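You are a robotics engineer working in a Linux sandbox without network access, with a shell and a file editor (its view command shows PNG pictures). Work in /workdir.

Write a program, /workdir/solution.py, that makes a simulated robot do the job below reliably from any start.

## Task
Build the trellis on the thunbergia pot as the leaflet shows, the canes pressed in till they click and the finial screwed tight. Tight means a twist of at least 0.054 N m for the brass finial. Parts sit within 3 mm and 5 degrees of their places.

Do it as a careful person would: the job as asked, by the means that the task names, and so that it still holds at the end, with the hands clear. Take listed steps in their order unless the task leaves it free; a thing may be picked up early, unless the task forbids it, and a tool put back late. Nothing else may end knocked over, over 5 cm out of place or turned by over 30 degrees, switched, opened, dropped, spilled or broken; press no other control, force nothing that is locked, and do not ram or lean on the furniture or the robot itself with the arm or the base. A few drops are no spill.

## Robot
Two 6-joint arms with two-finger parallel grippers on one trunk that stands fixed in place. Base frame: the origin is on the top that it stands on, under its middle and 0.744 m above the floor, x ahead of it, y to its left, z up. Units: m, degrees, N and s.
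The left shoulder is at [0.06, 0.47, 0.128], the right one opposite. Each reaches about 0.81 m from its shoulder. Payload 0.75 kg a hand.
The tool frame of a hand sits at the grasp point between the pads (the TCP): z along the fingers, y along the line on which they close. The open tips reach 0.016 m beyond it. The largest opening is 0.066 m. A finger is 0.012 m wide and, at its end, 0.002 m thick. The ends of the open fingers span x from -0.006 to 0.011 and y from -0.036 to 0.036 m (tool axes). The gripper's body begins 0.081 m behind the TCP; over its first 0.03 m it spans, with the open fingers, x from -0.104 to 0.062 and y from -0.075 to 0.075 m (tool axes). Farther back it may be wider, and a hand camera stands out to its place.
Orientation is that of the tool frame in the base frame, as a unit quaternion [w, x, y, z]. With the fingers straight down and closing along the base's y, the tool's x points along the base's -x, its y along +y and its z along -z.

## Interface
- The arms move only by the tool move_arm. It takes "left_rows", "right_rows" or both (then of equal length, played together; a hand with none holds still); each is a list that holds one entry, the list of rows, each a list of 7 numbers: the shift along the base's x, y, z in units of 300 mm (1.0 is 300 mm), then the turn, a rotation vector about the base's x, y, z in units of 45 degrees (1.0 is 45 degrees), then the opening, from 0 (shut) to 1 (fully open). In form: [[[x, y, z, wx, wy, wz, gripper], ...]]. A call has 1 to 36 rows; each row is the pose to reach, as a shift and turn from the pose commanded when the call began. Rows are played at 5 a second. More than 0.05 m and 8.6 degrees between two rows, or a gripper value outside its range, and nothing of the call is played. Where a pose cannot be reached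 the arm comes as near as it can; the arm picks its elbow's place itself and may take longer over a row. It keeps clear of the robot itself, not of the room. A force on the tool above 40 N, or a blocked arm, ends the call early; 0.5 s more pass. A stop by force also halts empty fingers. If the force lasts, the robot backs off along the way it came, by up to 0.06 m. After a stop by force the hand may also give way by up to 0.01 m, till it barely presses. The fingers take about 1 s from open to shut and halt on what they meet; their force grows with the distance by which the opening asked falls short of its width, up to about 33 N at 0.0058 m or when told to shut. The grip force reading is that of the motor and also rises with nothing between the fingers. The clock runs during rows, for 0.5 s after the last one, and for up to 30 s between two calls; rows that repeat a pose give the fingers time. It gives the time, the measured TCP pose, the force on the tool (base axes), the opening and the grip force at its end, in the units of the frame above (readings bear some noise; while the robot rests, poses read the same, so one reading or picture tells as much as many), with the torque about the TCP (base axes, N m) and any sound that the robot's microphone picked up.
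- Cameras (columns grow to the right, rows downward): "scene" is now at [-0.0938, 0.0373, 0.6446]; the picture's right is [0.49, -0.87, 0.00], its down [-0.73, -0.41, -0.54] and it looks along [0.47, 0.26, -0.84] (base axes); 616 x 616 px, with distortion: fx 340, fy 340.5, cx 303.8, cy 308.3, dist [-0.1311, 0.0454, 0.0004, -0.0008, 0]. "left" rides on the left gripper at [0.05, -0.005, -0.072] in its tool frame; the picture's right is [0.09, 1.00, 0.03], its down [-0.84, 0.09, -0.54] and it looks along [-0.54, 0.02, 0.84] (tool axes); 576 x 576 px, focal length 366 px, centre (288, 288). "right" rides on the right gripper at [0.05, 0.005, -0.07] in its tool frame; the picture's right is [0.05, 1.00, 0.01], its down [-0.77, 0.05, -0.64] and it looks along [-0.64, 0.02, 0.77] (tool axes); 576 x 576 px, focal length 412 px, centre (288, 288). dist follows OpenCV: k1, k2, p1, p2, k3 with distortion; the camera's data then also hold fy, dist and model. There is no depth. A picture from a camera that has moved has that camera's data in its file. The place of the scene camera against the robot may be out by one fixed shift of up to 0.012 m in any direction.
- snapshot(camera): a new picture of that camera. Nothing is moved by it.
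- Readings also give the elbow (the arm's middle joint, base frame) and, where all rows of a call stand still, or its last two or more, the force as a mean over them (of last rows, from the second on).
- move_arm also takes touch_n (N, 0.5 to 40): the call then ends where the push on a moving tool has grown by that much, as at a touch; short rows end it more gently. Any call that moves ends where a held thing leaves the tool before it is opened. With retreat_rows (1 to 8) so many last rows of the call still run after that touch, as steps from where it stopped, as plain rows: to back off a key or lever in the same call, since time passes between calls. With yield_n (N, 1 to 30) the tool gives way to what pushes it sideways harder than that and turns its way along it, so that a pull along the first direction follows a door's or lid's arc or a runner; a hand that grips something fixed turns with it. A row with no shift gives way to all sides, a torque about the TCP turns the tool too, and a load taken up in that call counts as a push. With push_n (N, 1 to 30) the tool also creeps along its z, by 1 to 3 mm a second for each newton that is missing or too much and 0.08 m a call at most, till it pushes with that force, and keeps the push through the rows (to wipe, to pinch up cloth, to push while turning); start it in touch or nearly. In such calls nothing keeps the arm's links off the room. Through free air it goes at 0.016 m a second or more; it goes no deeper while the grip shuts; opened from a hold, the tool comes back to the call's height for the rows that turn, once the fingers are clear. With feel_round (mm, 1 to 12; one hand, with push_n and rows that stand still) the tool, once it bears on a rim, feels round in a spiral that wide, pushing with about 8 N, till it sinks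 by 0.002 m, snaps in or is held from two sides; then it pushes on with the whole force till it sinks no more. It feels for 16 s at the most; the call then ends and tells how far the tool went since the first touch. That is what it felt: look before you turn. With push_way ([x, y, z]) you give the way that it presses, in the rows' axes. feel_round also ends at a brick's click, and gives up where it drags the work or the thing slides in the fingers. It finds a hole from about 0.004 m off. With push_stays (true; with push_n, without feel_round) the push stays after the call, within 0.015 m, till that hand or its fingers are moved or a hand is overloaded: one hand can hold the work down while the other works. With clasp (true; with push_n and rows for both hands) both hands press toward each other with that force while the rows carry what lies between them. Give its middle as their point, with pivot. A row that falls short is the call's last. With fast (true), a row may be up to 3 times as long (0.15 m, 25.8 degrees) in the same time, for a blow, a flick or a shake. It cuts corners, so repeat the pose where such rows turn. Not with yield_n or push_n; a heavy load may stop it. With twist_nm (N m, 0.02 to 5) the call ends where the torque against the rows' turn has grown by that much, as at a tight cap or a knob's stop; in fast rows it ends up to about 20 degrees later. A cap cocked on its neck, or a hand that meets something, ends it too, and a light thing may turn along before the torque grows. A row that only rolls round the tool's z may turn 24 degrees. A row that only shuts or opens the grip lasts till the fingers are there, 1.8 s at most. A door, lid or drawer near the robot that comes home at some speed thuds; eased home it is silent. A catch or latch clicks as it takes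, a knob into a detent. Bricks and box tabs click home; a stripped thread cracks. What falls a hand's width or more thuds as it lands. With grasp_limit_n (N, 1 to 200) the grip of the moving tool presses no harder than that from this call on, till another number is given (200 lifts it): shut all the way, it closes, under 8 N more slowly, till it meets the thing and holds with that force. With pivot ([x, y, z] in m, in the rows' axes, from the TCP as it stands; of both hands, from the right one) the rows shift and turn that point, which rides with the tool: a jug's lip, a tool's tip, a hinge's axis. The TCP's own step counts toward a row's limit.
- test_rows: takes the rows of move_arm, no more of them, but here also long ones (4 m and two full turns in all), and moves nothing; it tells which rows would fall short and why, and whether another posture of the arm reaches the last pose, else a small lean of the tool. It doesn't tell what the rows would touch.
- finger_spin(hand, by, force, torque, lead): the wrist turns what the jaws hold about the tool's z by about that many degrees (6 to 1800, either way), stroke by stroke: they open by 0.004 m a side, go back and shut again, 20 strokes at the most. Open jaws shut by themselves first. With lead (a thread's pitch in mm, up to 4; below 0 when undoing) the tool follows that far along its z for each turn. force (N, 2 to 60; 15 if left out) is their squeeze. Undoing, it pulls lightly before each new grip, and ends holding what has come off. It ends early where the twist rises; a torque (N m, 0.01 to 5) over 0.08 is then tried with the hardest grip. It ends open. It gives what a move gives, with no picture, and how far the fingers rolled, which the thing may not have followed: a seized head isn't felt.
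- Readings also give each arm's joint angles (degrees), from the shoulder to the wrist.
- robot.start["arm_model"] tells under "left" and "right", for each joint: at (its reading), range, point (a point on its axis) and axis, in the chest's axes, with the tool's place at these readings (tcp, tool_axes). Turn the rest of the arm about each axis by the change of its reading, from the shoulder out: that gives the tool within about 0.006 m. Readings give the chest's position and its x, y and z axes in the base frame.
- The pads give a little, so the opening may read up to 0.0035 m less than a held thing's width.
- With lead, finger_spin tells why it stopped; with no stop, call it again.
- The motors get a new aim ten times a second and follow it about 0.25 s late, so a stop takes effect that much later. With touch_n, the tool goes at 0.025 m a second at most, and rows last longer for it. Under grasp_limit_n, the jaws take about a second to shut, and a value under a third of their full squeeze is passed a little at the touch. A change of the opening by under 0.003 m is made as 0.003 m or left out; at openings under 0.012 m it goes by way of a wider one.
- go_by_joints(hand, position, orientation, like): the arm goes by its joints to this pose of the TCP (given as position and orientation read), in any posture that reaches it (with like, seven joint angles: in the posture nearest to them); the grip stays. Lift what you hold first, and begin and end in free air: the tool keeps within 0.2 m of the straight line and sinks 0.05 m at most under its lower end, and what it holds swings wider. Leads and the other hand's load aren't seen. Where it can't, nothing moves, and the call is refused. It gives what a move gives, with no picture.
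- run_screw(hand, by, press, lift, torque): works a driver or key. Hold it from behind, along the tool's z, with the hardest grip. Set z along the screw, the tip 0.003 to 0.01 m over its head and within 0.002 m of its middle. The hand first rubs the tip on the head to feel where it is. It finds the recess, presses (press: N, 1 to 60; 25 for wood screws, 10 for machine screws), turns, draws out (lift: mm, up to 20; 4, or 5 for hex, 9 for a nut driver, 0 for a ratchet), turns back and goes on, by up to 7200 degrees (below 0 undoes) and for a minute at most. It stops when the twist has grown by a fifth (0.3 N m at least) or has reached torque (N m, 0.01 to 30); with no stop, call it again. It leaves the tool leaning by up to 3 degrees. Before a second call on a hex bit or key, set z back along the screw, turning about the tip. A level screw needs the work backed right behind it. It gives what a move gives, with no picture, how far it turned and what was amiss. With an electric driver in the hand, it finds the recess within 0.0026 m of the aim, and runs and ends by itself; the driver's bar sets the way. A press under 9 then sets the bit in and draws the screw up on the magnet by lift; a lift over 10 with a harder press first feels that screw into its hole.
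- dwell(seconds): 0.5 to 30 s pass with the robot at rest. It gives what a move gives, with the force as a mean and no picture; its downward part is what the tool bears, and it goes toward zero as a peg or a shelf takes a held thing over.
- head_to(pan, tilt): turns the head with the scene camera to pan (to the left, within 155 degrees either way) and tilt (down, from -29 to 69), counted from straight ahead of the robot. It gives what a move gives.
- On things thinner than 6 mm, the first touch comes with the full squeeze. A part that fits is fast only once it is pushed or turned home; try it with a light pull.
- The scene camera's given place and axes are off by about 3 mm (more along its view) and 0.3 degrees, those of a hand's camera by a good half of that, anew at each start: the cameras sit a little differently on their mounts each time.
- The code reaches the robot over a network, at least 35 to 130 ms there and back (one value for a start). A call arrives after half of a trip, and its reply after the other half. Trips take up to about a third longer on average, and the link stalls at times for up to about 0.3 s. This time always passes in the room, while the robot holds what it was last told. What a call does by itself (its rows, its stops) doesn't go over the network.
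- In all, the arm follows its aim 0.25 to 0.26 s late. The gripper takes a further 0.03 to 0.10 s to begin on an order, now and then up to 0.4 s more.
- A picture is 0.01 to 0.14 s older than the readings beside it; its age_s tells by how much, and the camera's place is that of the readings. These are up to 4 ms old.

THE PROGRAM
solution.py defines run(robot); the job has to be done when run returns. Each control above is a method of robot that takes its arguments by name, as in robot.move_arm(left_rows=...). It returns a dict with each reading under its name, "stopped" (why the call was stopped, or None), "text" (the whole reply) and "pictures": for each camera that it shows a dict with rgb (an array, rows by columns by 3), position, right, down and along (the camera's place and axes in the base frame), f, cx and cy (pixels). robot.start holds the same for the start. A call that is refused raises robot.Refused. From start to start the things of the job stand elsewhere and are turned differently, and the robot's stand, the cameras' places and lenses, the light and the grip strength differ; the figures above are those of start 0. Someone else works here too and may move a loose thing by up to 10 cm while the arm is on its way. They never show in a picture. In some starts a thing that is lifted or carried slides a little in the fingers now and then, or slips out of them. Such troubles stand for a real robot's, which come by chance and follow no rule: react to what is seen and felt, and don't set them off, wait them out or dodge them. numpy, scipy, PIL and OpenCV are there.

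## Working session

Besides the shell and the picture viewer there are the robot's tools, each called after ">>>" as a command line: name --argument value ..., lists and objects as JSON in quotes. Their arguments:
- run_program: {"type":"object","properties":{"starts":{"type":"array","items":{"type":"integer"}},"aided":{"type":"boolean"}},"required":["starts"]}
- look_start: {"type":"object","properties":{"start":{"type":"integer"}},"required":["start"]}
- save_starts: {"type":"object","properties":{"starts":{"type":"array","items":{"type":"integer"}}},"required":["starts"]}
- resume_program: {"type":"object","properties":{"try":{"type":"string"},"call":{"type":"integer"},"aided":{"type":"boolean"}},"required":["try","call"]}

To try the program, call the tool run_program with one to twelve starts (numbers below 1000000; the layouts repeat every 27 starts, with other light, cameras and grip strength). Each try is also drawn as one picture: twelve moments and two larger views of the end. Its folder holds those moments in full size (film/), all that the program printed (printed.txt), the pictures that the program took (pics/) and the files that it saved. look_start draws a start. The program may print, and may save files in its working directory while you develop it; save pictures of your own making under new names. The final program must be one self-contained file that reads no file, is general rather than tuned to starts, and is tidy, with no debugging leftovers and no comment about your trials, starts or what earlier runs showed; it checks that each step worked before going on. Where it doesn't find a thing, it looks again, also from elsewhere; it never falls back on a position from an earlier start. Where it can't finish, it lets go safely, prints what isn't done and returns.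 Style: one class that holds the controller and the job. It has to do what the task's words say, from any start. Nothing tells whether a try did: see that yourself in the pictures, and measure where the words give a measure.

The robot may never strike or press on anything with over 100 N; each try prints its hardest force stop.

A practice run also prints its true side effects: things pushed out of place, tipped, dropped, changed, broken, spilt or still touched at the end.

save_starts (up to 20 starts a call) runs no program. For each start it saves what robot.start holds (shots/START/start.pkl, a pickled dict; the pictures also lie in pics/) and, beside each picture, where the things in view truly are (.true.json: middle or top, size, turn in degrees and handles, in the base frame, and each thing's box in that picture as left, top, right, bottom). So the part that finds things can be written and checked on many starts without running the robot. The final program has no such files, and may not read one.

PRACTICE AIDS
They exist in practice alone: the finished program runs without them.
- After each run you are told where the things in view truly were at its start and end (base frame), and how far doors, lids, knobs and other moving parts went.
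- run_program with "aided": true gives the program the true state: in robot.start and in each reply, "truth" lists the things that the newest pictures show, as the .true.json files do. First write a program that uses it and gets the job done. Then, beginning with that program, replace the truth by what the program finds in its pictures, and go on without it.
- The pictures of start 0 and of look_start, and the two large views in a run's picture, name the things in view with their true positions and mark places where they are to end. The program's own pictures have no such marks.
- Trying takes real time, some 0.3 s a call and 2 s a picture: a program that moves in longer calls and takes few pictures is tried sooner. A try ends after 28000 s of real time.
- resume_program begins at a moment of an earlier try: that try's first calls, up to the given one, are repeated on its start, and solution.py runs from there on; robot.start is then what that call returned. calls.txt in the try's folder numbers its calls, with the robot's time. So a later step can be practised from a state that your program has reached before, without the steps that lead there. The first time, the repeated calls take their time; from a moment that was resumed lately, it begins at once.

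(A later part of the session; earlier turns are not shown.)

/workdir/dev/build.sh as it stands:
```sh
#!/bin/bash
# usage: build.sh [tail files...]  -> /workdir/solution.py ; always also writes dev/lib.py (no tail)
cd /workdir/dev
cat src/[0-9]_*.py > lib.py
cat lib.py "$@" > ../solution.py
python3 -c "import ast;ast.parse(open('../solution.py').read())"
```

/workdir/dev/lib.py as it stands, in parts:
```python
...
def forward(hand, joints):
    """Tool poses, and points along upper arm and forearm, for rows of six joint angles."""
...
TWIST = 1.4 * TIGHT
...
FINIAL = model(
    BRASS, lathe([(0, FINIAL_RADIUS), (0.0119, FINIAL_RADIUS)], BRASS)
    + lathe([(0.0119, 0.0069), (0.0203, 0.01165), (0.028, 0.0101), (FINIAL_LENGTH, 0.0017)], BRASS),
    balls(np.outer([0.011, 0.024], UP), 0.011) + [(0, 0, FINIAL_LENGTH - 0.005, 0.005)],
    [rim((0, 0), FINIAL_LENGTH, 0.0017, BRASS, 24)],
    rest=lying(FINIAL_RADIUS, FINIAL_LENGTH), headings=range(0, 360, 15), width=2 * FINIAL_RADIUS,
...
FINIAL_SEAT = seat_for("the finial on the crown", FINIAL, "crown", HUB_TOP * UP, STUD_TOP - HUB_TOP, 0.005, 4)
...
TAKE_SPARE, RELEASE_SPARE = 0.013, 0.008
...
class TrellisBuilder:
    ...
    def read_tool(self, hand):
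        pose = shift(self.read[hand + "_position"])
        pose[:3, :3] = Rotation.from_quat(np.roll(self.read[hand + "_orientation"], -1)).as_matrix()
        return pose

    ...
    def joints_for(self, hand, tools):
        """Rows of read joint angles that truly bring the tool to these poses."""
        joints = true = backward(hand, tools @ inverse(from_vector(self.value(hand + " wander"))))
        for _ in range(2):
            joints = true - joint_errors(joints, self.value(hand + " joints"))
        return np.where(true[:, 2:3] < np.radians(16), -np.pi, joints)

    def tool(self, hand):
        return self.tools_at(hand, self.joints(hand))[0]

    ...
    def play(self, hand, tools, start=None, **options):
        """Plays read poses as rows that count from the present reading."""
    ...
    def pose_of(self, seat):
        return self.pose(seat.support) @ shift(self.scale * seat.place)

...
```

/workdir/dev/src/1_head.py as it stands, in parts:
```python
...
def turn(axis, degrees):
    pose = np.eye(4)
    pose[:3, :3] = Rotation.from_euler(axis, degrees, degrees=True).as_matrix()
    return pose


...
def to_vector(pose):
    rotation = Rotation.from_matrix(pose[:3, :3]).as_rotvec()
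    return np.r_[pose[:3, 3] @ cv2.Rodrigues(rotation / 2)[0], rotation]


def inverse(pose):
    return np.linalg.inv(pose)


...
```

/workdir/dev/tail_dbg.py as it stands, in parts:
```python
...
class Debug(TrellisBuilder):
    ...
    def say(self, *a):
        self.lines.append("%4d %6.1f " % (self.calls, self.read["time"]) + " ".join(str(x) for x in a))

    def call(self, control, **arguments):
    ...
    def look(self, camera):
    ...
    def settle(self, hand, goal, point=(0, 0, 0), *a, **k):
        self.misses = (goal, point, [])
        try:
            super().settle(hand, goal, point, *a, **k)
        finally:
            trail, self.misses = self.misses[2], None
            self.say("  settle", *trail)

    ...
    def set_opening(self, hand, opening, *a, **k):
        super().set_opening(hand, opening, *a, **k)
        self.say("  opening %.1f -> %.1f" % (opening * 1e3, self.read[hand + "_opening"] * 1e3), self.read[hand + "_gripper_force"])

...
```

```bash
cd /workdir/dev && cat src/8_* && cat tail_dbg.py
```

```text
    # Handling

    def cheapest(self, name, costs):
        """The hand and the further indices of the least of these costs of getting at a thing."""
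        require(np.isfinite(costs).any(), f"no hand gets at the {name}")
        side, *indices = np.unravel_index(costs.argmin(), costs.shape)
        return HANDS[side], *indices

    def reach_for(self, hand, name, tool):
        """Puts the open fingers around a thing, at this pose in the thing's frame."""
        def goal(behind):
            return self.pose(name) @ tool @ shift(0, 0, -behind)

        self.calibrate(hand)
        self.opening[hand] = self.scale * self.things[name].part.width + TAKE_SPARE
        self.travel(hand, goal(0.05))
        self.loosen(name, NUDGE)
        self.observe(hand, name)
        self.settle(hand, goal(0.04), within=0.002)
        self.line(hand, goal(0))
        self.measure(hand, self.look(hand), name)
        self.settle(hand, goal(0), within=0.001)

    def shut_on(self, hand, name):
        self.set_opening(hand, 0.0)
        width = self.scale * self.things[name].part.width
        require(0.8 < self.read[hand + "_opening"] / width < 1.2, f"the fingers missed the {name}")

    def take(self, name, onward):
        """Picks a thing up in the way that costs least, with the onward costs by hand and grip."""
        part = self.things[name].part
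        hand, way, spin = self.cheapest(name, self.taking_costs(name, part.grips) + onward[:, :, None])
        hold = turn("z", part.spins[spin]) @ shift(self.scale * part.grips[way].hold)
        self.reach_for(hand, name, hold @ part.grips[way].tool)
        self.shut_on(hand, name)
        held = inverse(self.tool(hand)) @ self.pose(name) @ hold
        # The pads have centred the part and laid its axis flat between them.
        held[:3, :3] = Rotation.align_vectors(held[:3, 2] * [1, 0, 1], held[:3, 2])[0].as_matrix() @ held[:3, :3]
        held[1, 3] = 0
        self.put(name, hand, self.tool(hand) @ held @ inverse(hold), spread([1, 0.2, 1], [0.6, 2, 1]))
        self.rise(hand, 0.045)

    def carrying_costs(self, hand, poses):
        """Poses of the held thing, spun about its axis; the tool's poses for them; their costs."""
        name = self.held(hand)
        spun = (np.reshape(poses, (-1, 1, 4, 4)) @ [turn("z", spin) for spin in self.things[name].part.spins])
        tools = spun @ inverse(self.pose(name)) @ self.tool(hand)
        level, costs = abs(tools[..., 2, 1]) < 0.15, np.full(spun.shape[:2], np.inf)
        costs[level] = self.rate(hand, tools[level], self.posts(), self.read[hand + "_opening"] + RELEASE_SPARE)
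        return spun, tools, costs

    def fetch(self, name, seat):
        """Gets a thing into a hand that can bring it to its seat, if need be by way of a free place on the table."""
        for _ in range(3):
            if self.base(name) == "table":
                if lean(self.pose(name)) > 30:
                    self.inspect(name)
                onward = self.placing_costs(name, self.pose_of(seat))[:, 0]
                if np.isinf(self.taking_costs(name, self.things[name].part.grips).min(axis=2) + onward).all():
                    _, costs, later = self.stopovers(name, seat)
                    onward = (costs + later[:, None]).min(axis=1)
                self.take(name, onward)
            hand = self.base(name)
            require(hand, f"the {name} isn't found")
            if (self.measure(hand, self.look(hand), name)
                    and np.isfinite(self.carrying_costs(hand, self.pose_of(seat))[2]).any()):
                return hand
            self.lay_down(hand)
        raise RuntimeError(f"no hand gets the {name} to its seat")

    def lay_down(self, hand):
        """Puts the held thing on the table, where it can best be taken to the next seat from."""
        name = self.held(hand)
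        poses, _, later = self.stopovers(name, self.next_seat)
        spun, tools, costs = self.carrying_costs(hand, poses)
        costs += later.clip(max=30)[:, None]
        pose = spun.reshape(-1, 4, 4)[self.best(hand, tools.reshape(-1, 4, 4), costs.ravel())]
        self.travel(hand, self.holding(hand, pose, 0.04))
        self.line(hand, self.holding(hand, pose, 0.012))
        self.push(hand, 4, 3.0)
        self.release(hand, "table", pose, ON_TABLE)

    def holding(self, hand, pose, height):
        """The tool's pose that has the held thing at a height over a pose."""
        return shift(height * UP) @ pose @ inverse(self.pose(self.held(hand))) @ self.tool(hand)

    def release(self, hand, support, pose, deviations):
        name = self.held(hand)
        self.put(name, support, pose, deviations)
        self.set_opening(hand, self.scale * self.things[name].part.width + RELEASE_SPARE)
        self.back_off(hand)
        self.renew(hand + " wander", WANDER)

    def pose_of(self, seat):
        return self.pose(seat.support) @ shift(self.scale * seat.place)

    def offset(self, name, seat):
        """How far a thing is beside and above its seat, and by how much it leans."""
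        local = inverse(self.pose_of(seat)) @ self.pose(name)
        return np.hypot(*local[:2, 3]), local[2, 3], lean(local)

    def sits(self, name, seat, above, beside=0.003):
        return (self.base(name) and self.base(seat.support)
                and all(np.abs(self.offset(name, seat)) < (beside, above, 1500 * beside)))

    def place(self, name, seat):
        """Lowers a thing into or onto its seat, and lets go of it once it has gone far enough."""
        hand = self.fetch(name, seat)
        _, tools, costs = self.carrying_costs(hand, self.pose_of(seat))
        choice = self.best(hand, tools[0], costs[0])
        spin, clear = turn("z", seat.part.spins[choice]), self.scale * seat.depth + 0.0035

        def goal(height):
            return self.holding(hand, self.pose_of(seat) @ spin, height)

        self.travel(hand, goal(clear + 0.025))
        self.loosen("pot", NUDGE / 3)
        for height, within in ((clear + 0.012, 0.0015), (clear, 0.0006)):
            self.observe(hand, *seat.guides)
            require(lean(inverse(tools[0, choice]) @ goal(0)) < 12, f"the {name} has turned in the fingers")
            self.settle(hand, goal(height), (inverse(self.tool(hand)) @ self.pose(name))[:3, 3], within)
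        self.line(hand, goal(seat.short), step=0.004)
        self.push(hand, seat.force)
        require(self.clicked or self.gone_in(hand, seat), f"the {name} didn't go in")
        above = np.clip(self.offset(name, seat)[1], 0, seat.short)
        self.release(hand, seat.support, shift(above * UP) @ self.pose_of(seat), PERCHED)
        if not self.clicked:
            self.observe(hand, *seat.guides, name)

    def gone_in(self, hand, seat):
        """Whether the held thing has sunk into its seat; in doubt, whether that comes along with a light pull."""
        name, view = self.held(hand), self.look(hand)
        self.loosen(hand + " wander", FLEX / 2)
        for other in (*seat.guides, name):
            self.measure(hand, view, other)
        beside, above, _ = self.offset(name, seat)
        if beside < 0.007 and above < (seat.short + seat.depth) / 2 + 0.001:
            return True
        if seat is not FINIAL_SEAT:
            return False
        self.settle(hand, shift(0.007 * UP) @ self.tool(hand), within=0.001)
        self.loosen("crown", 2 * PERCHED)
        self.observe(hand, "hoop", "crown")
        lifted = self.offset("crown", CROWN_SEAT)[1] > 0.003
        if lifted:
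            self.push(hand, 8)
            self.put("crown", "hoop", self.pose_of(CROWN_SEAT), PERCHED)
        return lifted

    def press(self, name, force):
        """Presses on the top of a cane with the shut fingertips."""
        tilts = np.repeat([0, 10, 20, 30, 40], 24)
        tips = np.array([turn("z", 15 * index) @ from_above(tilt)
                         @ shift(-PAD_MIDDLE - 0.0035 * (tilt > 0), 0, -FINGER_REACH) for index, tilt in enumerate(tilts)])

        def over(height):
            return shift(apply(self.pose(name), self.scale * CANE_LENGTH * UP) + height * UP)

        costs = {hand: self.rate(hand, over(0.006) @ tips, self.posts(), 0.0, 0.025) + tilts / 15 for hand in HANDS}
        hand = min(HANDS, key=lambda hand: costs[hand].min() + 5 * self.switch_cost(hand))
        tip = tips[self.best(hand, over(0.006) @ tips, costs[hand] / 2)]
        self.calibrate(hand)
        self.opening[hand] = 0.03
        self.travel(hand, over(0.02) @ tip)
        self.observe(hand, name)
        self.set_opening(hand, 0.0)
        self.settle(hand, over(0.003) @ tip)
        self.line(hand, over(-0.002) @ tip)
        self.push(hand, force, 3.0)
        self.settle(hand, over(0.025) @ tip, within=0.004)

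    # The job

    @property
    def next_seat(self):
        return next((seat for seat in SEATS if seat.title not in self.done), FINIAL_SEAT)

    def next_cane(self):
        """The cane for the next seat, chosen so that the later seats can be served too."""
        loose = [name for name in filter(self.base, CANES) if name not in self.done.values()]
        require(loose, "no loose cane is found")
        begun = [name for name in loose if self.things[name].support not in LOOSE]
        if begun:
            return begun[0]
        seats = [self.pose("pot") @ shift(self.scale * (seat.place + (seat.support == "hoop") * HOOP_SEAT.place))
                 for seat in CANE_SEATS if seat.title not in self.done]
        placing = self.placing_costs(loose[0], seats[:len(loose)])
        costs = np.transpose([(self.taking_costs(name, CANE.grips).min(axis=2)[:, None] + placing).min(axis=(0, 2))
                              for name in loose]).clip(max=20)
        # A cane that is hemmed in now may be free later, so the next seat's cost counts most.
        costs[0] *= 2
        return loose[linear_sum_assignment(costs)[1][0]]

    def set_cane(self, seat):
        name = self.next_cane()
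        if self.base(name) in HANDS or not self.sits(name, seat, 0.008):
            self.clicked = False
            self.place(name, seat)
        for force in (28, 30):
            if not self.clicked:
                self.press(name, force)
        require(self.clicked, f"the {name} didn't click")
        self.put(name, seat.support, self.pose_of(seat), np.zeros(6))
        return name

    def set_ring(self, seat):
        name, self.clicked = "hoop" if seat is HOOP_SEAT else "crown", False
        if self.things[name].support == seat.support:
            self.examine(name, seat)
        if self.base(name) in HANDS or not self.sits(name, seat, 0.003):
            self.place(name, seat)
        require(self.sits(name, seat, 0.003), f"the {name} doesn't sit right")
        return name

    def set_finial(self, seat):
        if self.base("finial") in HANDS or not self.sits("finial", seat, seat.depth + 0.003, 0.006):
            self.clicked = False
            self.place("finial", seat)
        self.screw(seat)
        self.examine("finial", seat)
        require(self.sits("crown", CROWN_SEAT, 0.003), "the crown has come off its seat")
        require(self.sits("finial", seat, 0.0015), "the finial isn't down on the crown")
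        return "finial"

    def examine(self, name, seat):
        """Measures from the side how a thing sits."""
        hand = self.face(self.middle(name), 0.18, 60)
        self.loosen(name, PERCHED)
        self.observe(hand, *filter(self.base, seat.guides), name)

    def screw(self, seat):
        """Turns the finial about its own axis, stroke by stroke, till the twist stops two strokes at their start."""
        costs = self.taking_costs("finial", SCREWING_GRIPS) + np.c_[[way.cost for way in SCREWING_GRIPS]]
        worst = np.maximum.accumulate(np.stack([np.roll(costs, step, axis=2) for step in range(25)], axis=3), axis=3)
        hand, way, spin, steps = self.cheapest("finial", worst + 40 / (np.arange(25) + 0.1))
        tool = shift(self.scale * SCREWING_GRIPS[way].hold) @ SCREWING_GRIPS[way].tool
        stroke = np.array([turn("z", FINIAL.spins[spin - step]) @ tool for step in range(steps + 1)])
        self.reach_for(hand, "finial", stroke[0])
        screwed, stops = 0.0, 0
        while stops < 2:
            require(screwed < THREAD + 2 * PITCH, "the finial doesn't get tight")
            axis = self.pose_of(seat) @ shift(max(0, THREAD - screwed) / 2 * UP)
            self.settle(hand, axis @ stroke[0], within=0.001)
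            self.shut_on(hand, "finial")
            self.follow(hand, self.joints_for(hand, axis @ stroke[1:]), twist_nm=TWIST)
            turned = abs(axis @ stroke - self.tool(hand)).sum(axis=(1, 2)).argmin()
            stops = stops + 1 if self.read["stopped"] and turned < 3 else 0
            screwed += max(turned, 3) * PITCH / len(FINIAL.spins)
            self.set_opening(hand, self.scale * FINIAL.width + TAKE_SPARE)
            self.follow(hand, self.joints_for(hand, axis @ stroke[turned::-1]))
            self.loosen("pot", NUDGE / 3)
            self.loosen("finial", PERCHED / 3)
            self.observe(hand, "finial", "crown")
        self.back_off(hand)

    def recover(self):
        """Frees the working hand, surveys the table, and takes up again what has come undone."""
        hand = self.working
        if hand:
            self.failed_aims.append(self.aim)
            if self.held(hand) and self.clicked:
                self.release(hand, self.next_seat.support, self.pose_of(self.next_seat), PERCHED)
            with suppress(RuntimeError):
                if self.held(hand):
                    self.rise(hand, 0.03)
                else:
                    wider = min(FULL_OPENING, self.read[hand + "_opening"] + RELEASE_SPARE)
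                    self.set_opening(hand, max(self.opening[hand], wider))
                    self.back_off(hand)
            self.renew(hand + " wander", WANDER)
        self.survey()
        for name, seat in (("hoop", HOOP_SEAT), ("crown", CROWN_SEAT)):
            if not self.sits(name, seat, 0.003):
                self.done.pop(seat.title, None)

    def fill(self, seat):
        require(self.base(seat.support), f"the {seat.support} isn't found")
        step = self.set_cane if seat.part is CANE else self.set_finial if seat.part is FINIAL else self.set_ring
        self.done[seat.title], self.clicked = step(seat), False

    def build(self):
        self.search("scene", make_view(self.robot.start["pictures"]["scene"]))
        setbacks, sure = [], False
        while len(self.done) < len(SEATS) and setbacks.count(self.next_seat.title) < ATTEMPTS:
            try:
                if not sure:
                    self.recover()
                self.fill(self.next_seat)
                sure = True
            except (RuntimeError, self.robot.Refused) as setback:
                print(f"Setback with {self.next_seat.title}: {setback}")
                setbacks.append(self.next_seat.title)
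                sure = False
        for hand in 3 * HANDS:
            with suppress(RuntimeError, self.robot.Refused):
                if self.held(hand):
                    self.lay_down(hand)
                self.park(hand)
        undone = [seat.title for seat in SEATS if seat.title not in self.done]
        print("Not done: " + "; ".join(undone) if undone else "The trellis is built.")


def run(robot):
    TrellisBuilder(robot).build()


# ================= development hooks (never in the final file)
import pickle as _pk, time as _tm, traceback as _tb
np.set_printoptions(linewidth=200, suppress=True, precision=2)
MM = np.array([1e3] * 3 + [57.3] * 3)
NAMES = {"pot": "thunbergia pot", "hoop": "trellis hoop", "crown": "trellis crown", "finial": "brass finial", "cane": "trellis cane"}


class Debug(TrellisBuilder):
    def __init__(self, robot):
        self.log, self.n, self.lines, self.truth = [], 0, [], robot.start.get("truth")
        self.calls, self.moves = 0, []
        global print
        def print(*a, show=print):
            self.say(*a)
            show("%d %s" % (self.calls, " ".join(map(str, a))[:260]))
        if "RESUME" in globals():
            import base64, zlib
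            blob, self.read = _pk.loads(zlib.decompress(base64.b64decode(RESUME)))
            self.restore(blob)
            self.robot, self.n = robot, 0
        else:
            super().__init__(robot)

    def say(self, *a):
        self.lines.append("%4d %6.1f " % (self.calls, self.read["time"]) + " ".join(str(x) for x in a))

    def call(self, control, **arguments):
        try:
            return super().call(control, **arguments)
        finally:
            r = self.read
            self.calls += 1
            extra = [l for l in r["text"].split("\n") if not l.startswith(("left_", "right_", "time", "chest", "head", "stopped")) and "joints allow" not in l]
            opts = {k: v for k, v in arguments.items() if not k.endswith(("rows", "way"))}
            if r["stopped"] or extra or opts:
                h = "left" if "left_rows" in arguments or arguments.get("hand") == "left" else "right"
                self.say("  call", control, opts, "STOPPED " + r["stopped"] if r["stopped"] else "", "|", " / ".join(extra)[:300], "F", r[h + "_ft_force"], *(["T", r[h + "_torque"]] if "twist_nm" in opts else []))

    def look(self, camera):
        r = self.robot.snapshot(camera=camera)
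        self.calls += 1
        self.truth = r.get("truth", self.truth)
        v = make_view(r["pictures"][camera])
        self.n += 1
        v.number, v.canvas = self.n, r["pictures"][camera]["rgb"].copy()
        cv2.imwrite("v%03d.jpg" % v.number, v.canvas[..., ::-1], [1, 85])
        self.log.append((self.n, camera, {k: x for k, x in r["pictures"][camera].items() if k != "rgb"},
                         {k: x for k, x in self.read.items() if k not in ("pictures", "text")}, r.get("truth"), self.dump(), r.get("taken")))
        return v

    def dump(self):
        return _pk.dumps({k: v for k, v in self.__dict__.items() if k not in ("robot", "log", "lines", "read", "things", "last", "truth", "moves", "tried", "next_seat")} |
                         {"seat": self.next_seat.title, "things": {n: dict(vars(t), part=[k for k, m in globals().items() if m is t.part][0]) for n, t in self.things.items()}})

    def restore(self, blob):
        d = _pk.loads(blob)
        things = d.pop("things")
        if "done" not in d:
            d["done"] = {x.title: "" for x in SEATS[:([x.title for x in SEATS] + [None]).index(d.get("seat")) % 11]}
            d["done"].update({x.title: n for x, n in zip(CANE_SEATS, d["clicked"])}); d["clicked"] = False
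        self.__dict__.update(d)
        self.things = {n: SimpleNamespace(**dict(t, part=globals()[t["part"]])) for n, t in things.items()}

    def match(self, camera, view, name, tries=1):
        self.last = super().match(camera, view, name, tries)
        if getattr(self, "tried", None) is not None:
            self.tried.append(self.last)
        return self.last

    def draw(self, view, f):
        if f.count and hasattr(view, "canvas"):
            for px, gd in zip(f.pixels, f.good):
                cv2.circle(view.canvas, tuple(np.int32(px * 16)), 12, (0, 255, 255) if gd else (255, 0, 0), -1, shift=4)
            cv2.imwrite("v%03d.jpg" % view.number, view.canvas[..., ::-1], [1, 85])

    def measure(self, camera, view, name, *a, **k):
        before = self.seen_from(camera, view, name)
        self.tried = []
        ok = super().measure(camera, view, name, *a, **k)
        fs, self.tried = self.tried, None
        f = fs[np.argmax([x.merit - 0.04 * i for i, x in enumerate(fs)])]
        d = to_vector(inverse(before) @ self.seen_from(camera, view, name)) * MM
        self.say("  v%03d" % getattr(view, "number", 0), camera, name, "ok" if ok else "FAIL", "share %s n %d surprise %.0f" % ("/".join("%.2f" % x.merit for x in fs), f.count, f.surprise), "moved", d.round(1), self.versus(name))
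        self.draw(view, f)
        return ok

    def versus(self, name):
        ts = [t for t in self.truth or [] if t["name"] == NAMES.get(name.split()[0])]
        if not ts:
            return ""
        h = {"pot": 0.093, "hoop": HOOP_HEIGHT / 2, "crown": STUD_TOP / 2, "finial": FINIAL_LENGTH / 2, "cane": CANE_LENGTH / 2}[name.split()[0]]
        c = apply(self.pose(name), h * self.scale * UP)
        t = min(ts, key=lambda t: np.linalg.norm(t["centre"] - c))
        return "| est-truth %s lean %.1f/%s" % (((c - t["centre"]) * 1e3).round(1), lean(self.pose(name)), t["tilt"])

    def settle(self, hand, goal, point=(0, 0, 0), *a, **k):
        self.misses = (goal, point, [])
        try:
            super().settle(hand, goal, point, *a, **k)
        finally:
            trail, self.misses = self.misses[2], None
            self.say("  settle", *trail)

    def follow(self, hand, waypoints, *a, **k):
        rec = [hand, self.joints(hand), self.way[hand], self.slack[hand], np.array(waypoints)]
        super().follow(hand, waypoints, *a, **k)
        self.moves.append(rec + [self.joints(hand), self.way[hand], bool(getattr(self, "misses", None))])

    def line(self, hand, goal, *a, **k):
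        ok = super().line(hand, goal, *a, **k)
        if getattr(self, "misses", None):
            self.misses[2].append(((apply(self.tool(hand), self.misses[1]) - apply(goal, self.misses[1])) * 1e3).round(1))
        return ok

    def find(self, camera, view, name, support, poses, deviations):
        self.tried = []
        ok = super().find(camera, view, name, support, poses, deviations)
        f, self.tried = max(self.tried, key=lambda f: f.merit), None
        if support != "block" or not ok:
            self.say("  v%03d" % getattr(view, "number", 0), camera, "find", name, support, "ok" if ok else "no", "merit %.2f n %d" % (f.merit, f.count), (poses[0][:3, 3] * 1e3).round(), self.versus(name) if ok else "")
        self.draw(view, f)
        return ok

    def recover(self):
        self.say("RECOVER")
        super().recover()

    def fill(self, seat):
        self.say("STEP", seat.title)
        return super().fill(seat)

    def travel(self, hand, goal):
        self.say("  travel", hand, (goal[:3, 3] * 1e3).round(), "tilt %.0f" % (180 - lean(goal)), "q", np.degrees(self.joints_for(hand, goal)[0]).round())
        super().travel(hand, goal)

    def set_opening(self, hand, opening, *a, **k):
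        super().set_opening(hand, opening, *a, **k)
        self.say("  opening %.1f -> %.1f" % (opening * 1e3, self.read[hand + "_opening"] * 1e3), self.read[hand + "_gripper_force"])

    def offset(self, name, seat):
        o = super().offset(name, seat)
        if o[0] < 0.03:
            self.say("  offset", name, "%.1f %.1f %.1f" % (o[0] * 1e3, o[1] * 1e3, o[2]))
        return o

    def finish(self):
        self.say("scale %.4f table %.1f" % (self.scale, self.table * 1e3))
        for h in HANDS:
            self.say(h, "joints", np.degrees(self.value(h + " joints")), "camera", self.value(h + " camera") * MM, "slack", np.degrees(self.slack[h]))
        open("trace.txt", "w").write("\n".join(self.lines) + "\n")
        _pk.dump(self.moves, open("moves.pkl", "wb"))
        _pk.dump(self.log, open("log.pkl", "wb"))


def run(robot):
    b = Debug(robot)
    try:
        experiment(b) if "experiment" in globals() else b.build()
    except Exception:
        b.say(_tb.format_exc())
        print(_tb.format_exc()[-250:])
    b.finish()
```

```bash
cd /workdir/dev && cat resume.py tr.py mv.py ed.py && ls /workdir /workdir/dev | head -150 | tr '\n' ' ' && python3 tr.py 26_13 440-500
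```

```text
"""resume.py RUN K -> writes res_tail.py (state at picture K) and prints the call number"""
import sys,pickle,glob,base64,zlib
_r=sys.argv[1].split('_'); run=glob.glob('/workdir/runs/%03d_*%s'%(int(_r[0]),'start'+_r[1] if _r[1:] else ''))[0]; e=pickle.load(open(run+'/log.pkl','rb'))[int(sys.argv[2])-1]
open('res_tail.py','w').write('\n\nRESUME = "%s"\n'%base64.b64encode(zlib.compress(pickle.dumps((e[5],e[3])))).decode())
print(run.split('/')[-1],'call',pickle.loads(e[5])['calls'])
"""tr.py RUN_START a-b [a-b..] : trace lines by call number, compact;  tr.py RUN_START : setbacks"""
import sys,re,glob
run,st=sys.argv[1].split('_'); L=open(f'/workdir/runs/{int(run):03d}_start{st}/trace.txt').read().split('\n')
def short(l):
    l=re.sub(r'^\s*(\d+)\s+[\d.]+\s+',r'\1 ',l); l=re.sub(r'\s+',' ',l).replace('[ ','[').replace(' ]',']').replace('share ','').replace('surprise','s').replace('est-truth','e').replace('moved ','').replace('-0. ','0 ').replace('. ',' ').replace('.]',']')
    return l.replace(' ok','').replace('left','L').replace('right','R').replace('call move_arm ','')[:330]
for r in sys.argv[2:]:
    a,b=map(int,r.split('-'))
    for l in L:
        m=re.match(r'\s*(\d+)\s',l)
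        if m and a<=int(m[1])<=b and ' offset ' not in l and not ('scene' in l and ' ok ' in l and 'find' not in l): print(short(l))
    print('--')
"""mv.py RUN_START [names]: when things truly moved"""
import sys,pickle,numpy as np
run,st=sys.argv[1].split('_'); L=pickle.load(open(f'/workdir/runs/{int(run):03d}_start{st}/log.pkl','rb')); last={}
for e in L:
    for t in e[4] or []:
        if any(k in t['name'] for k in sys.argv[2:] or ('pot','block','leaflet')):
            v=np.r_[np.array(t['centre'])*1e3,t.get('yaw',t.get('turn',0)),t['tilt']].round().astype(int); c=pickle.loads(e[5])['calls']
            if t['name'] in last and abs(v-last[t['name']][0]).max()>1: print(t['name'],'calls %d-%d v%d'%(last[t['name']][1],c,e[0]),v-last[t['name']][0]); last[t['name']]=[v,c]
            last.setdefault(t['name'],[v,c])[1]=c
def sub(f,a,b,n=1):
    f='/workdir/dev/src/'+f if '/' not in f else f
    s=open(f).read(); assert s.count(a)==n,(f,a,s.count(a)); open(f,'w').write(s.replace(a,b))
def between(f,a,b,new):
    """replace from a up to (not including) b"""
    f='/workdir/dev/src/'+f if '/' not in f else f
    s=open(f).read(); assert s.count(a)==1,(f,a,s.count(a)); i=s.index(a); j=s.index(b,i+1) if b else len(s); open(f,'w').write(s[:i]+new+s[j:])
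/workdir: dev pics runs shots solution.py start0  /workdir/dev: NOTES.md a.png after.txt b.png base0.py before.txt build.sh crown.png dump.py e1.py e2.py e3.py ed.py ef.py exp1.py exp10.py exp11.py exp12.py exp13.py exp2.py exp3.py exp4.py exp5.py exp6.py exp7.py exp8.py exp9.py finial.png fits.pkl geo.py hoop.png layouts.py lib.py lib4.py m0.png m1.png m1.txt m2.png m2.txt mock.py mont.py mv.py o0.txt o1.txt o2.txt poses23.pkl reach.py replay.py res_tail.py resume.py src src_ctx2 src_ctx5 t1.py t10.py t11.py t12.py t13.py t14.py t15.py t16.py t17.py t18.py t19.py t2.py t20.py t21.py t22.py t23.py t3.py t30.py t31.py t32.py t33.py t34.py t35.py t36.py t37.py t4.py t40.py t41.py t42.py t43.py t44.py t45.py t45b.py t45c.py t46.py t47.py t47b.py t48.py t5.py t6.py t7.py t8.py t9.py tail_dbg.py tr.py vc.py vm.py 440 {'twist_nm': 0.0756} | F [0.1, -1.1, 0.6] T [-0.08, -0.12, 0.07]
441 opening 35.9 -> 36.4 0.1
445 v091 L finial 0.93 n 152 s 3 [-0.8 1.1 -0.7 0.1 0.7 0.1] | e [8.7 0.6 -2.8] lean 0.8/0
445 v091 L crown 0.91 n 500 s 0 [0.2 0.2 0 0 0 0.1] | e [8.6 0.9 -5] lean 0.4/0
447 settle [2 -3.3 0] [-0.4 -0.7 -1.6]
448 opening 0.0 -> 21.7 33.3
449 {'twist_nm': 0.0756} | F [-1.3, 0.0, -3.1] T [-0.04, -0.09, 0.02]
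450 {'twist_nm': 0.0756} | F [-0.4, 1.2, -0.2] T [0.03, 0.1, 0.02]
451 {'twist_nm': 0.0756} | F [0.2, -0.4, -1.6] T [-0.05, 0.1, 0.03]
452 opening 35.9 -> 35.7 0.1
456 v092 L finial 0.95 n 158 s 1 [0.1 -1.1 -0.4 0.2 -0.3 0] | e [7.8 0.8 -3.2] lean 1.0/0
456 v092 L crown 0.91 n 500 s 0 [-0.1 -0.1 0.3 0 0.1 -0] | e [7.8 1.2 -5] lean 0.4/0
459 settle [-1 -1 0.4] [1.6 0.9 0.1] [-0.1 0 0.2]
460 opening 0.0 -> 21.4 32.8
461 {'twist_nm': 0.0756} STOPPED stopped in row 14 (L hand): the torque grew by the amount asked; the commanded pose is now the measured one | F [0.1, 0.2, 0.5] T [0.04, 0.1, -0.05]
462 opening 35.9 -> 36.3 0.0
464 v093 L finial 0.96 n 154 s 0 [-0.2 -0.2 -0.3 0 0 0.2] | e [7.7 0.6 -2.6] lean 1.0/0
464 v093 L crown 0.91 n 506 s 2 [-0.1 -0.2 0.2 0 0 0.9] | e [7.6 1 -5] lean 0.4/0
465 settle [0.3 -0.2 1.4]
466 opening 0.0 -> 21.2 32.8
467 {'twist_nm': 0.0756} STOPPED stopped in row 8 (L hand): the torque grew by the amount asked; the commanded pose is now the measured one | F [0.4, 1.4, 3.2] T [-0.06, 0.07, -0.11]
468 opening 35.9 -> 36.4 0.0
470 v094 L finial 0.95 n 151 s 0 [0.4 -0.1 -0.1 0.1 -0.1 -0.3] | e [7.9 0.6 -2.8] lean 1.2/0
470 v094 L crown 0.90 n 504 s 5 [0 0 -0.1 0 0 -1.6] | e [7.9 1 -5] lean 0.4/0
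471 settle [0.7 0.5 -0.8]
472 opening 0.0 -> 21.6 33.1
473 {'twist_nm': 0.0756} | F [-0.8, 1.3, -3.8] T [-0.09, -0.07, 0.21]
474 {'twist_nm': 0.0756} STOPPED stopped in row 8 (L hand): the held thing L the tool; the commanded pose is now the measured one | F [0.0, 0.6, 0.3] T [-0.01, 0.01, -0.03]
475 opening 35.9 -> 36.0 0.1
478 v095 L finial 0.95 n 153 s 3 [-0.4 -2 -0.4 -0.2 0.1 -0.2] | e [8.9 1.3 -3.1] lean 1.0/0
478 v095 L crown FAIL 0.43/0.46/0.44 n 233 s 0 [0 0 0 0 0 0] | e [8.8 1.9 -5] lean 0.4/0
478 Setback with the finial on the crown: the crown doesn't show where it was
478 RECOVER
479 opening 44.0 -> 44.0 0.0
480 settle [2.1 -2.4 -1.2]
482 v096 scene crown FAIL 0.34/0.36/0.36 n 121 s 1 [0 0 0 0 0 0] | e [8.9 1.5 -5] lean 0.4/0
482 v096 scene hoop FAIL 0.34/0.36/0.41 n 80 s 2 [0 0 0 0 0 -0] | e [7.6 2.3 -4.4] lean 1.0/0
482 v096 scene find hoop pot no merit 0.40 n 110 [220 261 135] 
483 call head_to {'pan': -21.1, 'tilt': 66} | F [0.8, 0.2, 0.3]
484 v097 scene find hoop pot no merit 0.44 n 118 [220 261 135] 
484 v097 scene find hoop table no merit 0.43 n 73 [432 384 -5] 
484 v097 scene find hoop table no merit 0.32 n 65 [447 414 -5] 
485 call head_to {'pan': 48.9, 'tilt': 66} | F [0.7, -0.2, -0.4]
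486 v098 scene find hoop pot no merit 0.40 n 108 [220 261 135] 
487 call head_to {'pan': 13.9, 'tilt': 60.7} | F [1.3, -0.7, -1.4]
488 v099 scene find hoop pot no merit 0.44 n 106 [220 261 135] 
488 travel L [370 310 174] tilt 0 q [26 -2 102 3 81 -59]
490 v100 L find hoop pot no merit 0.00 n 0 [220 261 135] 
490 travel L [263 435 174] tilt 0 q [9 -30 128 3 83 -137]
492 v101 L find hoop pot no merit 0.34 n 72 [220 261 135] 
492 travel L [132 224 230] tilt 0 q [73 -21 110 3 91 -133]
494 {} STOPPED stopped in row 4 (L hand): the force on the tool passed its limit at 47 N (the readings are from after the stop); the commanded pose is now the measured one | stops so far: 1, the hardest at 47 N F [-1.0, 0.9, -2.3]
494 travel L [269 110 174] tilt 0 q [59 10 86 3 84 -117]
495 {} | stops so far: 1, the hardest at 47 N F [-2.6, -0.3, 15.6]
496 v102 L find hoop pot no merit 0.00 n 0 [220 261 135] 
496 travel L [308 53 175] tilt 0 q [58 25 64 3 92 -13]
497 {} STOPPED stopped in row 18 (L hand): the force on the tool passed its limit at 55 N (the readings are from after the stop); the commanded pose is now the measured one | stops so far: 2, the hardest at 55 N F [-1.2, -3.2, 6.3]
497 travel L [123 168 175] tilt 0 q [77 -10 111 3 80 66]
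498 {} | stops so far: 2, the hardest at 55 N F [6.3, -6.1, 17.6]
499 v103 L find hoop pot no merit 0.05 n 48 [220 261 135] 
499 travel L [88 72 156] tilt 15 q [79 2 102 16 69 -56]
500 {} STOPPED stopped in row 11 (L hand): the force on the tool passed its limit at 47 N (the readings are from after the stop); the commanded pose is now the measured one | stops so far: 3, the hardest at 55 N F [0.2, -6.1, 6.9]
500 travel R [173 87 245] tilt 30 q [79 23 60 -2 67 5]
--
```

```bash
cd /workdir/dev && cat > exp14.py <<'EOF'


def experiment(b):
    seat = FINIAL_SEAT
    hand = b.working
    def pot():
        b.look("scene")
        t = {t["name"]: t for t in b.truth}
        b.say("    TRUE", *[(n[-6:], np.round(np.array(t[n]["centre"]) * 1e3, 1), t[n].get("yaw", t[n].get("turn"))) for n in ("thunbergia pot", "brass finial") if n in t])
    axis = b.pose_of(seat)
    start = inverse(axis) @ b.tool(hand)
    pot()
    def stroke(limit, still, degrees, step, twist):
        b.say("TEST", limit, still, degrees, step, twist)
        b.settle(hand, axis @ start, within=0.001)
        b.opening[hand] = 0.0
        b.play(hand, [b.read_tool(hand)] * 2, grasp_limit_n=limit)
        b.say("   shut", b.read[hand + "_opening"], b.read[hand + "_gripper_force"], b.read[hand + "_torque"])
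        angles = np.r_[np.zeros(still), np.arange(step, degrees + 0.1, step), [degrees] * 3]
        js = b.joints_for(hand, np.array([axis @ turn("z", -a) @ inverse(axis) @ b.tool(hand) for a in angles]))
        t0 = b.tool(hand)
        b.play(hand, forward(hand, js)[0], twist_nm=twist)
        b.say("   turned %.1f" % np.degrees(to_vector(b.tool(hand) @ inverse(t0))[5]), b.read[hand + "_opening"], b.read[hand + "_gripper_force"])
        b.set_opening(hand, b.scale * FINIAL.width + TAKE_SPARE)
        pot()
    stroke(15, 3, 30, 5, TWIST)
    stroke(15, 0, 30, 5, TWIST)
    stroke(15, 3, 30, 2, TWIST)
    stroke(15, 0, 30, 5, 3)
    stroke(11, 0, 30, 5, 3)
    stroke(200, 3, 20, 2, TWIST)
    b.settle(hand, axis @ start, within=0.001)
    b.call("finger_spin", hand=hand, by=10, torque=0.075, force=15)
    pot()
    stroke(20, 0, 30, 5, 3)
    stroke(200, 0, 20, 5, 3)
EOF
python3 resume.py 26_13 94 && ./build.sh tail_dbg.py res_tail.py exp14.py; ls /workdir/runs | tail -4
```

```text
026_start13 call 470
025_start5
026_start12
026_start13
026_start24
```

>>> resume_program --try "026_start13" --call 470 --aided true

```text
start 13: the program ran to its end; ended at 996 s after 44 calls; force stops 0; side effects: none; picture: runs/027_start13/film.png
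truly, at the start (base frame, m): thunbergia pot middle [0.219, 0.254, 0.088], turned 142.0 degrees; trellis hoop middle [0.412, 0.391, 0.014], turned -88.0 degrees; trellis crown middle [0.532, 0.266, 0.029], turned -138.0 degrees; trellis cane middle [0.15, 0.093, 0.046], turned -72.0 degrees; trellis cane middle [0.177, 0.043, 0.046], turned 71.0 degrees; trellis cane middle [0.204, -0.007, 0.046], turned -59.0 degrees; trellis cane middle [0.231, -0.058, 0.046], turned -105.0 degrees; trellis cane middle [0.1, 0.067, 0.046], turned -14.0 degrees; trellis cane middle [0.127, 0.016, 0.046], turned 98.0 degrees; trellis cane middle [0.153, -0.034, 0.046], turned -133.0 degrees; trellis cane middle [0.18, -0.085, 0.046], turned 52.0 degrees; brass finial middle [-0.067, 0.088, 0.01], turned -74.0 degrees; cane block middle [0.165, 0.004, 0.009], turned -152.0 degrees
truly, at the end (base frame, m): thunbergia pot middle [0.214, 0.262, 0.088], turned 128.0 degrees; trellis hoop middle [0.214, 0.262, 0.155], turned -142.0 degrees; trellis crown middle [0.214, 0.262, 0.258], turned -143.0 degrees; trellis cane middle [0.222, 0.326, 0.109], turned -17.0 degrees; trellis cane middle [0.279, 0.255, 0.109], turned 94.0 degrees; trellis cane middle [0.279, 0.254, 0.197], turned -10.0 degrees; trellis cane middle [0.15, 0.27, 0.197], turned -70.0 degrees; trellis cane middle [0.15, 0.269, 0.109], turned 24.0 degrees; trellis cane middle [0.207, 0.198, 0.109], turned 76.0 degrees; trellis cane middle [0.222, 0.326, 0.197], turned -173.0 degrees; trellis cane middle [0.206, 0.198, 0.197], turned 72.0 degrees; brass finial middle [0.214, 0.262, 0.297], turned 3.0 degrees; cane block middle [0.166, 0.004, 0.009], turned -153.0 degrees
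```

```bash
cd /workdir/dev && python3 tr.py 27_13 0-1000 | sed 's/; the commanded pose is now the measured one//; s/array//g' | cut -c1-260; cat ../runs/027_start13/printed.txt | tail -5; ls ../runs/027_start13 | head -8; python3 mv.py 26_13 pot
```

```text
471 TRUE ('ia pot', ([214., 262., 88]), 143.0) ('finial', ([214., 262., 297]), 19.0)
471 TEST 15 3 30 5 0.0756
472 settle [-0.3 -0.1 -0.2]
473 {'grasp_limit_n': 15} | F [-0.8, 1.0, 0.6]
473 shut 0.022 12.7 [-0.07, -0.06, 0.02]
474 {'twist_nm': 0.0756} STOPPED stopped in row 6 (L hand): the torque grew by the amount asked | F [-0.2, 0.9, 0.2] T [0.07, 0.1, -0.12]
474 turned -3.0 0.0221 13.3
475 opening 35.9 -> 36.1 0.2
476 TRUE ('ia pot', ([214., 262., 88]), 143.0) ('finial', ([214., 262., 297]), 20.0)
476 TEST 15 0 30 5 0.0756
477 settle [0 -0.3 1.1]
478 {'grasp_limit_n': 15} | F [-0.1, 0.0, 0.0]
478 shut 0.022 12.5 [-0.02, -0.02, 0.01]
479 {'twist_nm': 0.0756} STOPPED stopped in row 6 (L hand): the torque grew by the amount asked | F [0.5, 0.6, 0.2] T [0.04, 0.08, -0.07]
479 turned -21.1 0.0217 16.4
480 opening 35.9 -> 35.7 0.1
481 TRUE ('ia pot', ([214., 262., 88]), 143.0) ('finial', ([214., 262., 297]), 20.0)
481 TEST 15 3 30 2 0.0756
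482 settle [-0.7 -0.1 1]
483 {'grasp_limit_n': 15} | F [0.5, -0.4, 1.1]
483 shut 0.022 13.1 [-0.05, -0.05, 0.04]
484 {'twist_nm': 0.0756} STOPPED stopped in row 7 (L hand): the torque grew by the amount asked | F [0.2, 1.1, 0.1] T [0.03, 0.07, -0.07]
484 turned -3.1 0.0221 12.7
485 opening 35.9 -> 36.1 0.0
486 TRUE ('ia pot', ([214., 262., 88]), 143.0) ('finial', ([213., 262., 297]), 19.0)
486 TEST 15 0 30 5 3
487 settle [0.4 0.3 0.6]
488 {'grasp_limit_n': 15} | F [-0.2, 0.8, 0.5]
488 shut 0.0219 12.7 [-0.03, 0.03, -0.05]
489 {'twist_nm': 3} | F [-1.1, 1.1, 0.0] T [-0.06, -0.01, 0.09]
489 turned -29.3 0.0217 16.0
490 opening 35.9 -> 35.7 0.1
491 TRUE ('ia pot', ([214., 262., 88]), 143.0) ('finial', ([214., 262., 297]), 18.0)
491 TEST 11 0 30 5 3
492 settle [-0.5 -0.3 0.9]
493 {'grasp_limit_n': 11} | F [-0.5, -0.2, 0.8]
493 shut 0.0221 9.3 [0.08, -0.05, 0.03]
494 {'twist_nm': 3} | F [0.1, -1.3, 1.3] T [0.1, 0.04, 0.08]
494 turned -29.6 0.0219 9.6
495 opening 35.9 -> 35.9 0.1
496 TRUE ('ia pot', ([214., 262., 88]), 143.0) ('finial', ([214., 262., 297]), 18.0)
496 TEST 200 3 20 2 0.0756
497 settle [-0.3 -0.5 0]
498 {'grasp_limit_n': 200} | F [0.1, -1.0, 0.8]
498 shut 0.0214 33.4 [0.04, 0.02, 0.04]
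499 {'twist_nm': 0.0756} STOPPED stopped in row 6 (L hand): the torque grew by the amount asked | F [0.1, 0.8, -0.1] T [0.0, 0.05, -0.02]
499 turned -0.6 0.0214 32.8
500 opening 35.9 -> 36.4 0.0
501 TRUE ('ia pot', ([214., 262., 88]), 141.0) ('finial', ([214., 262., 297]), 17.0)
502 settle [-0.3 -0.1 -0]
503 call finger_spin {'hand': 'L', 'by': 10, 'torque': 0.075, 'force': 15} STOPPED the twist at the wrist rose to the torque asked for | fingers rolled: 0.0 / strokes: 2 F [-0.6, -0.6, -0.9]
504 TRUE ('ia pot', ([214., 262., 88]), 141.0) ('finial', ([214., 263., 297]), 18.0)
504 TEST 20 0 30 5 3
505 settle [-0.5 0.1 1.1]
506 {'grasp_limit_n': 20} | F [1.3, -2.9, 1.5]
506 shut 0.0217 20.1 [0.16, 0.03, 0.01]
507 {'twist_nm': 3} | F [0.0, -2.1, 3.3] T [0.05, 0.09, -0.02]
507 turned -29.8 0.0194 17.8
508 opening 35.9 -> 36.4 0.1
509 TRUE ('ia pot', ([214., 262., 88]), 141.0) ('finial', ([213., 262., 297]), 17.0)
509 TEST 200 0 20 5 3
510 settle [0.4 -0.2 1.4]
511 {'grasp_limit_n': 200} | F [-0.1, 1.4, -0.3]
511 shut 0.0215 32.4 [-0.01, 0.07, -0.01]
512 {'twist_nm': 3} | F [-0.9, 0.7, 0.0] T [0.09, 0.01, 0.2]
512 turned -19.2 0.0217 33.0
513 opening 35.9 -> 35.7 0.1
514 TRUE ('ia pot', ([214., 262., 88]), 128.0) ('finial', ([214., 262., 297]), 3.0)
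514 scale 0.9559 table -5.2
514 L joints [0.93 1.05 -0.89 -2.91 -1.41 -3.29 -0.13 1.1 1.14] camera [-0.31 1.11 1.25 -0.19 0.09 0.16] slack [0.05 0.44 0.25 0.05 0.07 0.08]
514 R joints [0 0 0 0 0 0 0 0 0] camera [0 0 0 0 0 0] slack [0.15 0.9 0.45 0.1 0.2 0.15]
--
calls.txt
film
film.png
log.pkl
moves.pkl
pics
printed.txt
solution.py
thunbergia pot calls 60-71 v18 [-3  4  0  2  0]
thunbergia pot calls 85-96 v23 [-1  2  0 -1  0]
thunbergia pot calls 308-313 v72 [-1  2  0  0  0]
thunbergia pot calls 470-478 v95 [ -1  -2   0 -48   0]
thunbergia pot calls 492-496 v102 [ 60 -30  19   6  30]
thunbergia pot calls 496-499 v103 [-147  -30  -19 -254  -30]
thunbergia pot calls 499-505 v104 [  6 -50   0 313   0]
thunbergia pot calls 530-532 v114 [  40    5    0 -328    0]
thunbergia pot calls 532-534 v115 [ 8 11  0 10  0]
thunbergia pot calls 788-793 v198 [37 39  0  2  0]
```

```bash
cd /workdir/dev
grep -n "Setback" ../runs/026_*/trace.txt | cut -c1-170 | head -30
```

```text
../runs/026_start12/trace.txt:369: 365  645.0 Setback with the crown on the canes: the crown doesn't show where it was
../runs/026_start12/trace.txt:392: 389  721.1 Setback with the crown on the canes: the crown doesn't show in the left hand
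../runs/026_start12/trace.txt:629: 668 1371.7 Setback with the finial on the crown: the crown doesn't show where it was
../runs/026_start12/trace.txt:662: 701 1468.0 Setback with the hoop on the canes: the hoop isn't found
../runs/026_start12/trace.txt:703: 731 1535.2 Setback with the finial on the crown: the crown doesn't show where it was
../runs/026_start12/trace.txt:740: 773 1652.0 Setback with the hoop on the canes: the hoop doesn't show where it was
../runs/026_start13/trace.txt:480: 478  944.8 Setback with the finial on the crown: the crown doesn't show where it was
../runs/026_start13/trace.txt:520: 505 1024.8 Setback with the hoop on the canes: the hoop isn't found
../runs/026_start13/trace.txt:576: 541 1147.6 Setback with the hoop on the canes: the hoop isn't found
../runs/026_start13/trace.txt:629: 577 1269.4 Setback with the hoop on the canes: the hoop isn't found
../runs/026_start13/trace.txt:694: 623 1434.2 Setback with the hoop on the canes: the hoop isn't found
../runs/026_start13/trace.txt:760: 670 1569.9 Setback with the hoop on the canes: the hoop doesn't show where it was
../runs/026_start13/trace.txt:819: 712 1702.1 Setback with the hoop on the canes: the hoop isn't found
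../runs/026_start13/trace.txt:878: 755 1836.5 Setback with the hoop on the canes: the hoop isn't found
../runs/026_start13/trace.txt:936: 796 1955.9 Setback with the hoop on the canes: the hoop isn't found
../runs/026_start13/trace.txt:994: 836 2075.3 Setback with the hoop on the canes: the hoop isn't found
../runs/026_start13/trace.txt:1052: 878 2204.6 Setback with the hoop on the canes: the hoop isn't found
../runs/026_start24/trace.txt:400: 390  748.8 Setback with the finial on the crown: the crown doesn't show where it was
../runs/026_start24/trace.txt:586: 600 1260.3 Setback with the finial on the crown: the crown doesn't show where it was
../runs/026_start24/trace.txt:611: 623 1317.1 Setback with the finial on the crown: the crown doesn't show where it was
../runs/026_start24/trace.txt:648: 666 1446.2 Setback with the hoop on the canes: the hoop doesn't show where it was
../runs/026_start24/trace.txt:683: 706 1577.7 Setback with the hoop on the canes: the hoop isn't found
../runs/026_start24/trace.txt:724: 739 1655.2 Setback with the finial on the crown: the crown doesn't show where it was
../runs/026_start24/trace.txt:748: 761 1710.1 Setback with the finial on the crown: the crown doesn't show where it was
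../runs/026_start24/trace.txt:786: 807 1844.2 Setback with the hoop on the canes: the hoop doesn't show where it was
../runs/026_start24/trace.txt:824: 860 2005.1 Setback with the hoop on the canes: the hoop doesn't show where it was
../runs/026_start24/trace.txt:837: 867 2034.4 Setback with the hoop on the canes: the left arm fell short of its aim
../runs/026_start24/trace.txt:853: 885 2064.8 Setback with the hoop on the canes: no hand gets at the hoop
../runs/026_start24/trace.txt:891: 916 2155.0 Setback with the finial on the crown: the crown doesn't show where it was
../runs/026_start24/trace.txt:925: 954 2272.6 Setback with the hoop on the canes: the hoop isn't found
```

```bash
cd /workdir/dev && python3 tr.py 26_24 383-412 | cut -c1-200; python3 tr.py 26_12 378-400 | cut -c1-200
```

```text
383 settle [-0.7 0.1 -3.4] [0.9 -1 -0.7] [0.7 0 0.9]
384 opening 0.0 -> 20.8 33.2
385 settle [0.2 0.2 -2]
386 v086 R finial 0.94 n 88 s 0 [-0.2 0.6 0.3 -0.3 -0.1 0] | e [4.7 -5.7 -0.4] lean 90.4/90
386 travel R [377 75 319] tilt 80 q [74 27 64 -74 55 85]
390 v087 R finial 0.87/0.79 n 83 s 2 [0.1 0.1 0 0.2 -0.7 -0] | e [7.7 -3.7 -1.5] lean 2.3/3
390 v087 R hoop FAIL 0.00/0.00/0.00 n 0 s 0 [0 0 0 0 0 0] | e [7.5 -4.5 -1.5] lean 0.7/0
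390 v087 R crown FAIL 0.40/0.48/0.53 n 34 s 13 [0 0 0 0 0 0] | e [6.4 -5.9 -0.9] lean 0.5/0
390 Setback with the finial on the crown: the crown doesn't show where it was
390 RECOVER
391 settle [-0.1 3.7 -2.1]
395 STEP the finial on the crown
396 v089 R finial 0.88/0.88 n 87 s 2 [-0.1 -0.1 -0.2 -0.1 0.6 -0] | e [3 -4.8 0.3] lean 73.4/72
396 travel R [387 69 320] tilt 80 q [42 31 59 81 61 -81]
400 v090 R finial 0.93 n 88 s 2 [-0.2 0.1 0.2 -0.1 -0.6 0] | e [7.2 -3.9 -1.2] lean 0.3/0
400 v090 R hoop FAIL 0.00/0.00/0.00 n 0 s 0 [0 0 0 0 0 0] | e [6.7 -5.7 -1.7] lean 0.5/0
400 v090 R crown 0.87/0.87 n 106 s 2 [-0.9 1.3 -1 -0.8 0.2 -0.3] | e [7.5 -5.1 -0] lean 0.3/0
403 settle [2.7 -0.4 -6.7] [0.3 0.7 -5.5] [0.1 0.7 -1.4]
404 v091 R finial 0.95 n 90 s 1 [0.3 0.1 -0.2 0 -0.2 -0] | e [8.4 -4.3 -0.3] lean 0.4/0
404 v091 R hoop FAIL 0.00/0.00/0.00 n 0 s 0 [0 0 0 0 0 0] | e [8.3 -4.1 -0.8] lean 0.5/0
404 v091 R crown 0.89 n 153 s 6 [-0.3 0 -0.4 -0.1 0.4 -0.2] | e [7.6 -4.9 0.1] lean 0.3/0
407 settle [-0.6 0.4 2] [-0.7 0.4 2.5] [0.1 -0.7 0.9]
409 {'push_n': 4} | F [3.0, 1.0, 4.8]
411 v092 R hoop FAIL 0.00/0.00/0.00 n 0 s 0 [0 0 0 0 0 0] | e [8.4 -3 -0.6] lean 0.5/0
411 v092 R crown 0.90 n 545 s 1 [-0.2 -0.6 0.2 0 0.1 -0] | e [8.5 -3 0.1] lean 0.3/0
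411 v092 R finial 0.94 n 91 s 2 [-0.1 0 -0.2 0.2 0.1 -0] | e [8.3 -3.9 0.8] lean 0.7/0
412 opening 30.5 -> 30.7 0.0
--
378 v082 L crown 0.93 n 502 s 0 [-0.3 0 0 0 0.1 0.1] | e [0.6 4.4 -0.8] lean 0.0/0
381 settle [0.1 1.5 0.5] [-1 0.6 -0.3] [0 -0.5 0.2]
382 opening 0.0 -> 22.6 33.0
383 settle [0.1 -1 -1.9]
384 v083 L crown 0.90 n 445 s 0 [-0.2 0 -0.3 0.1 0 -0.3] | e [0.4 4.8 -1] lean 0.2/0
384 travel L [243 -14 316] tilt 30 q [61 20 51 23 86 -43]
389 v084 L crown FAIL 0.48/0.54/0.49 n 290 s 2 [0 0 0 0 0 0] | e [1.1 3.8 -1.6] lean 3.4/3
389 Setback with the crown on the canes: the crown doesn't show in the L hand
389 RECOVER
400 settle [-0.1 -1.1 -22.4] [-0.1 -1.1 -22.4] [-0.1 -1.1 -22.4] [-0.1 -1.1 -22.4] [-0.1 -1.1 -22.4] [-0.1 -1.1 -22.4] [-0.1 -1.1 -22.4] [-0.1 -1.1 -22.4] [-0.1 -1.1 -22.4] [-0.1 -1.1 -22.4] [-0.1 -1.
--
```

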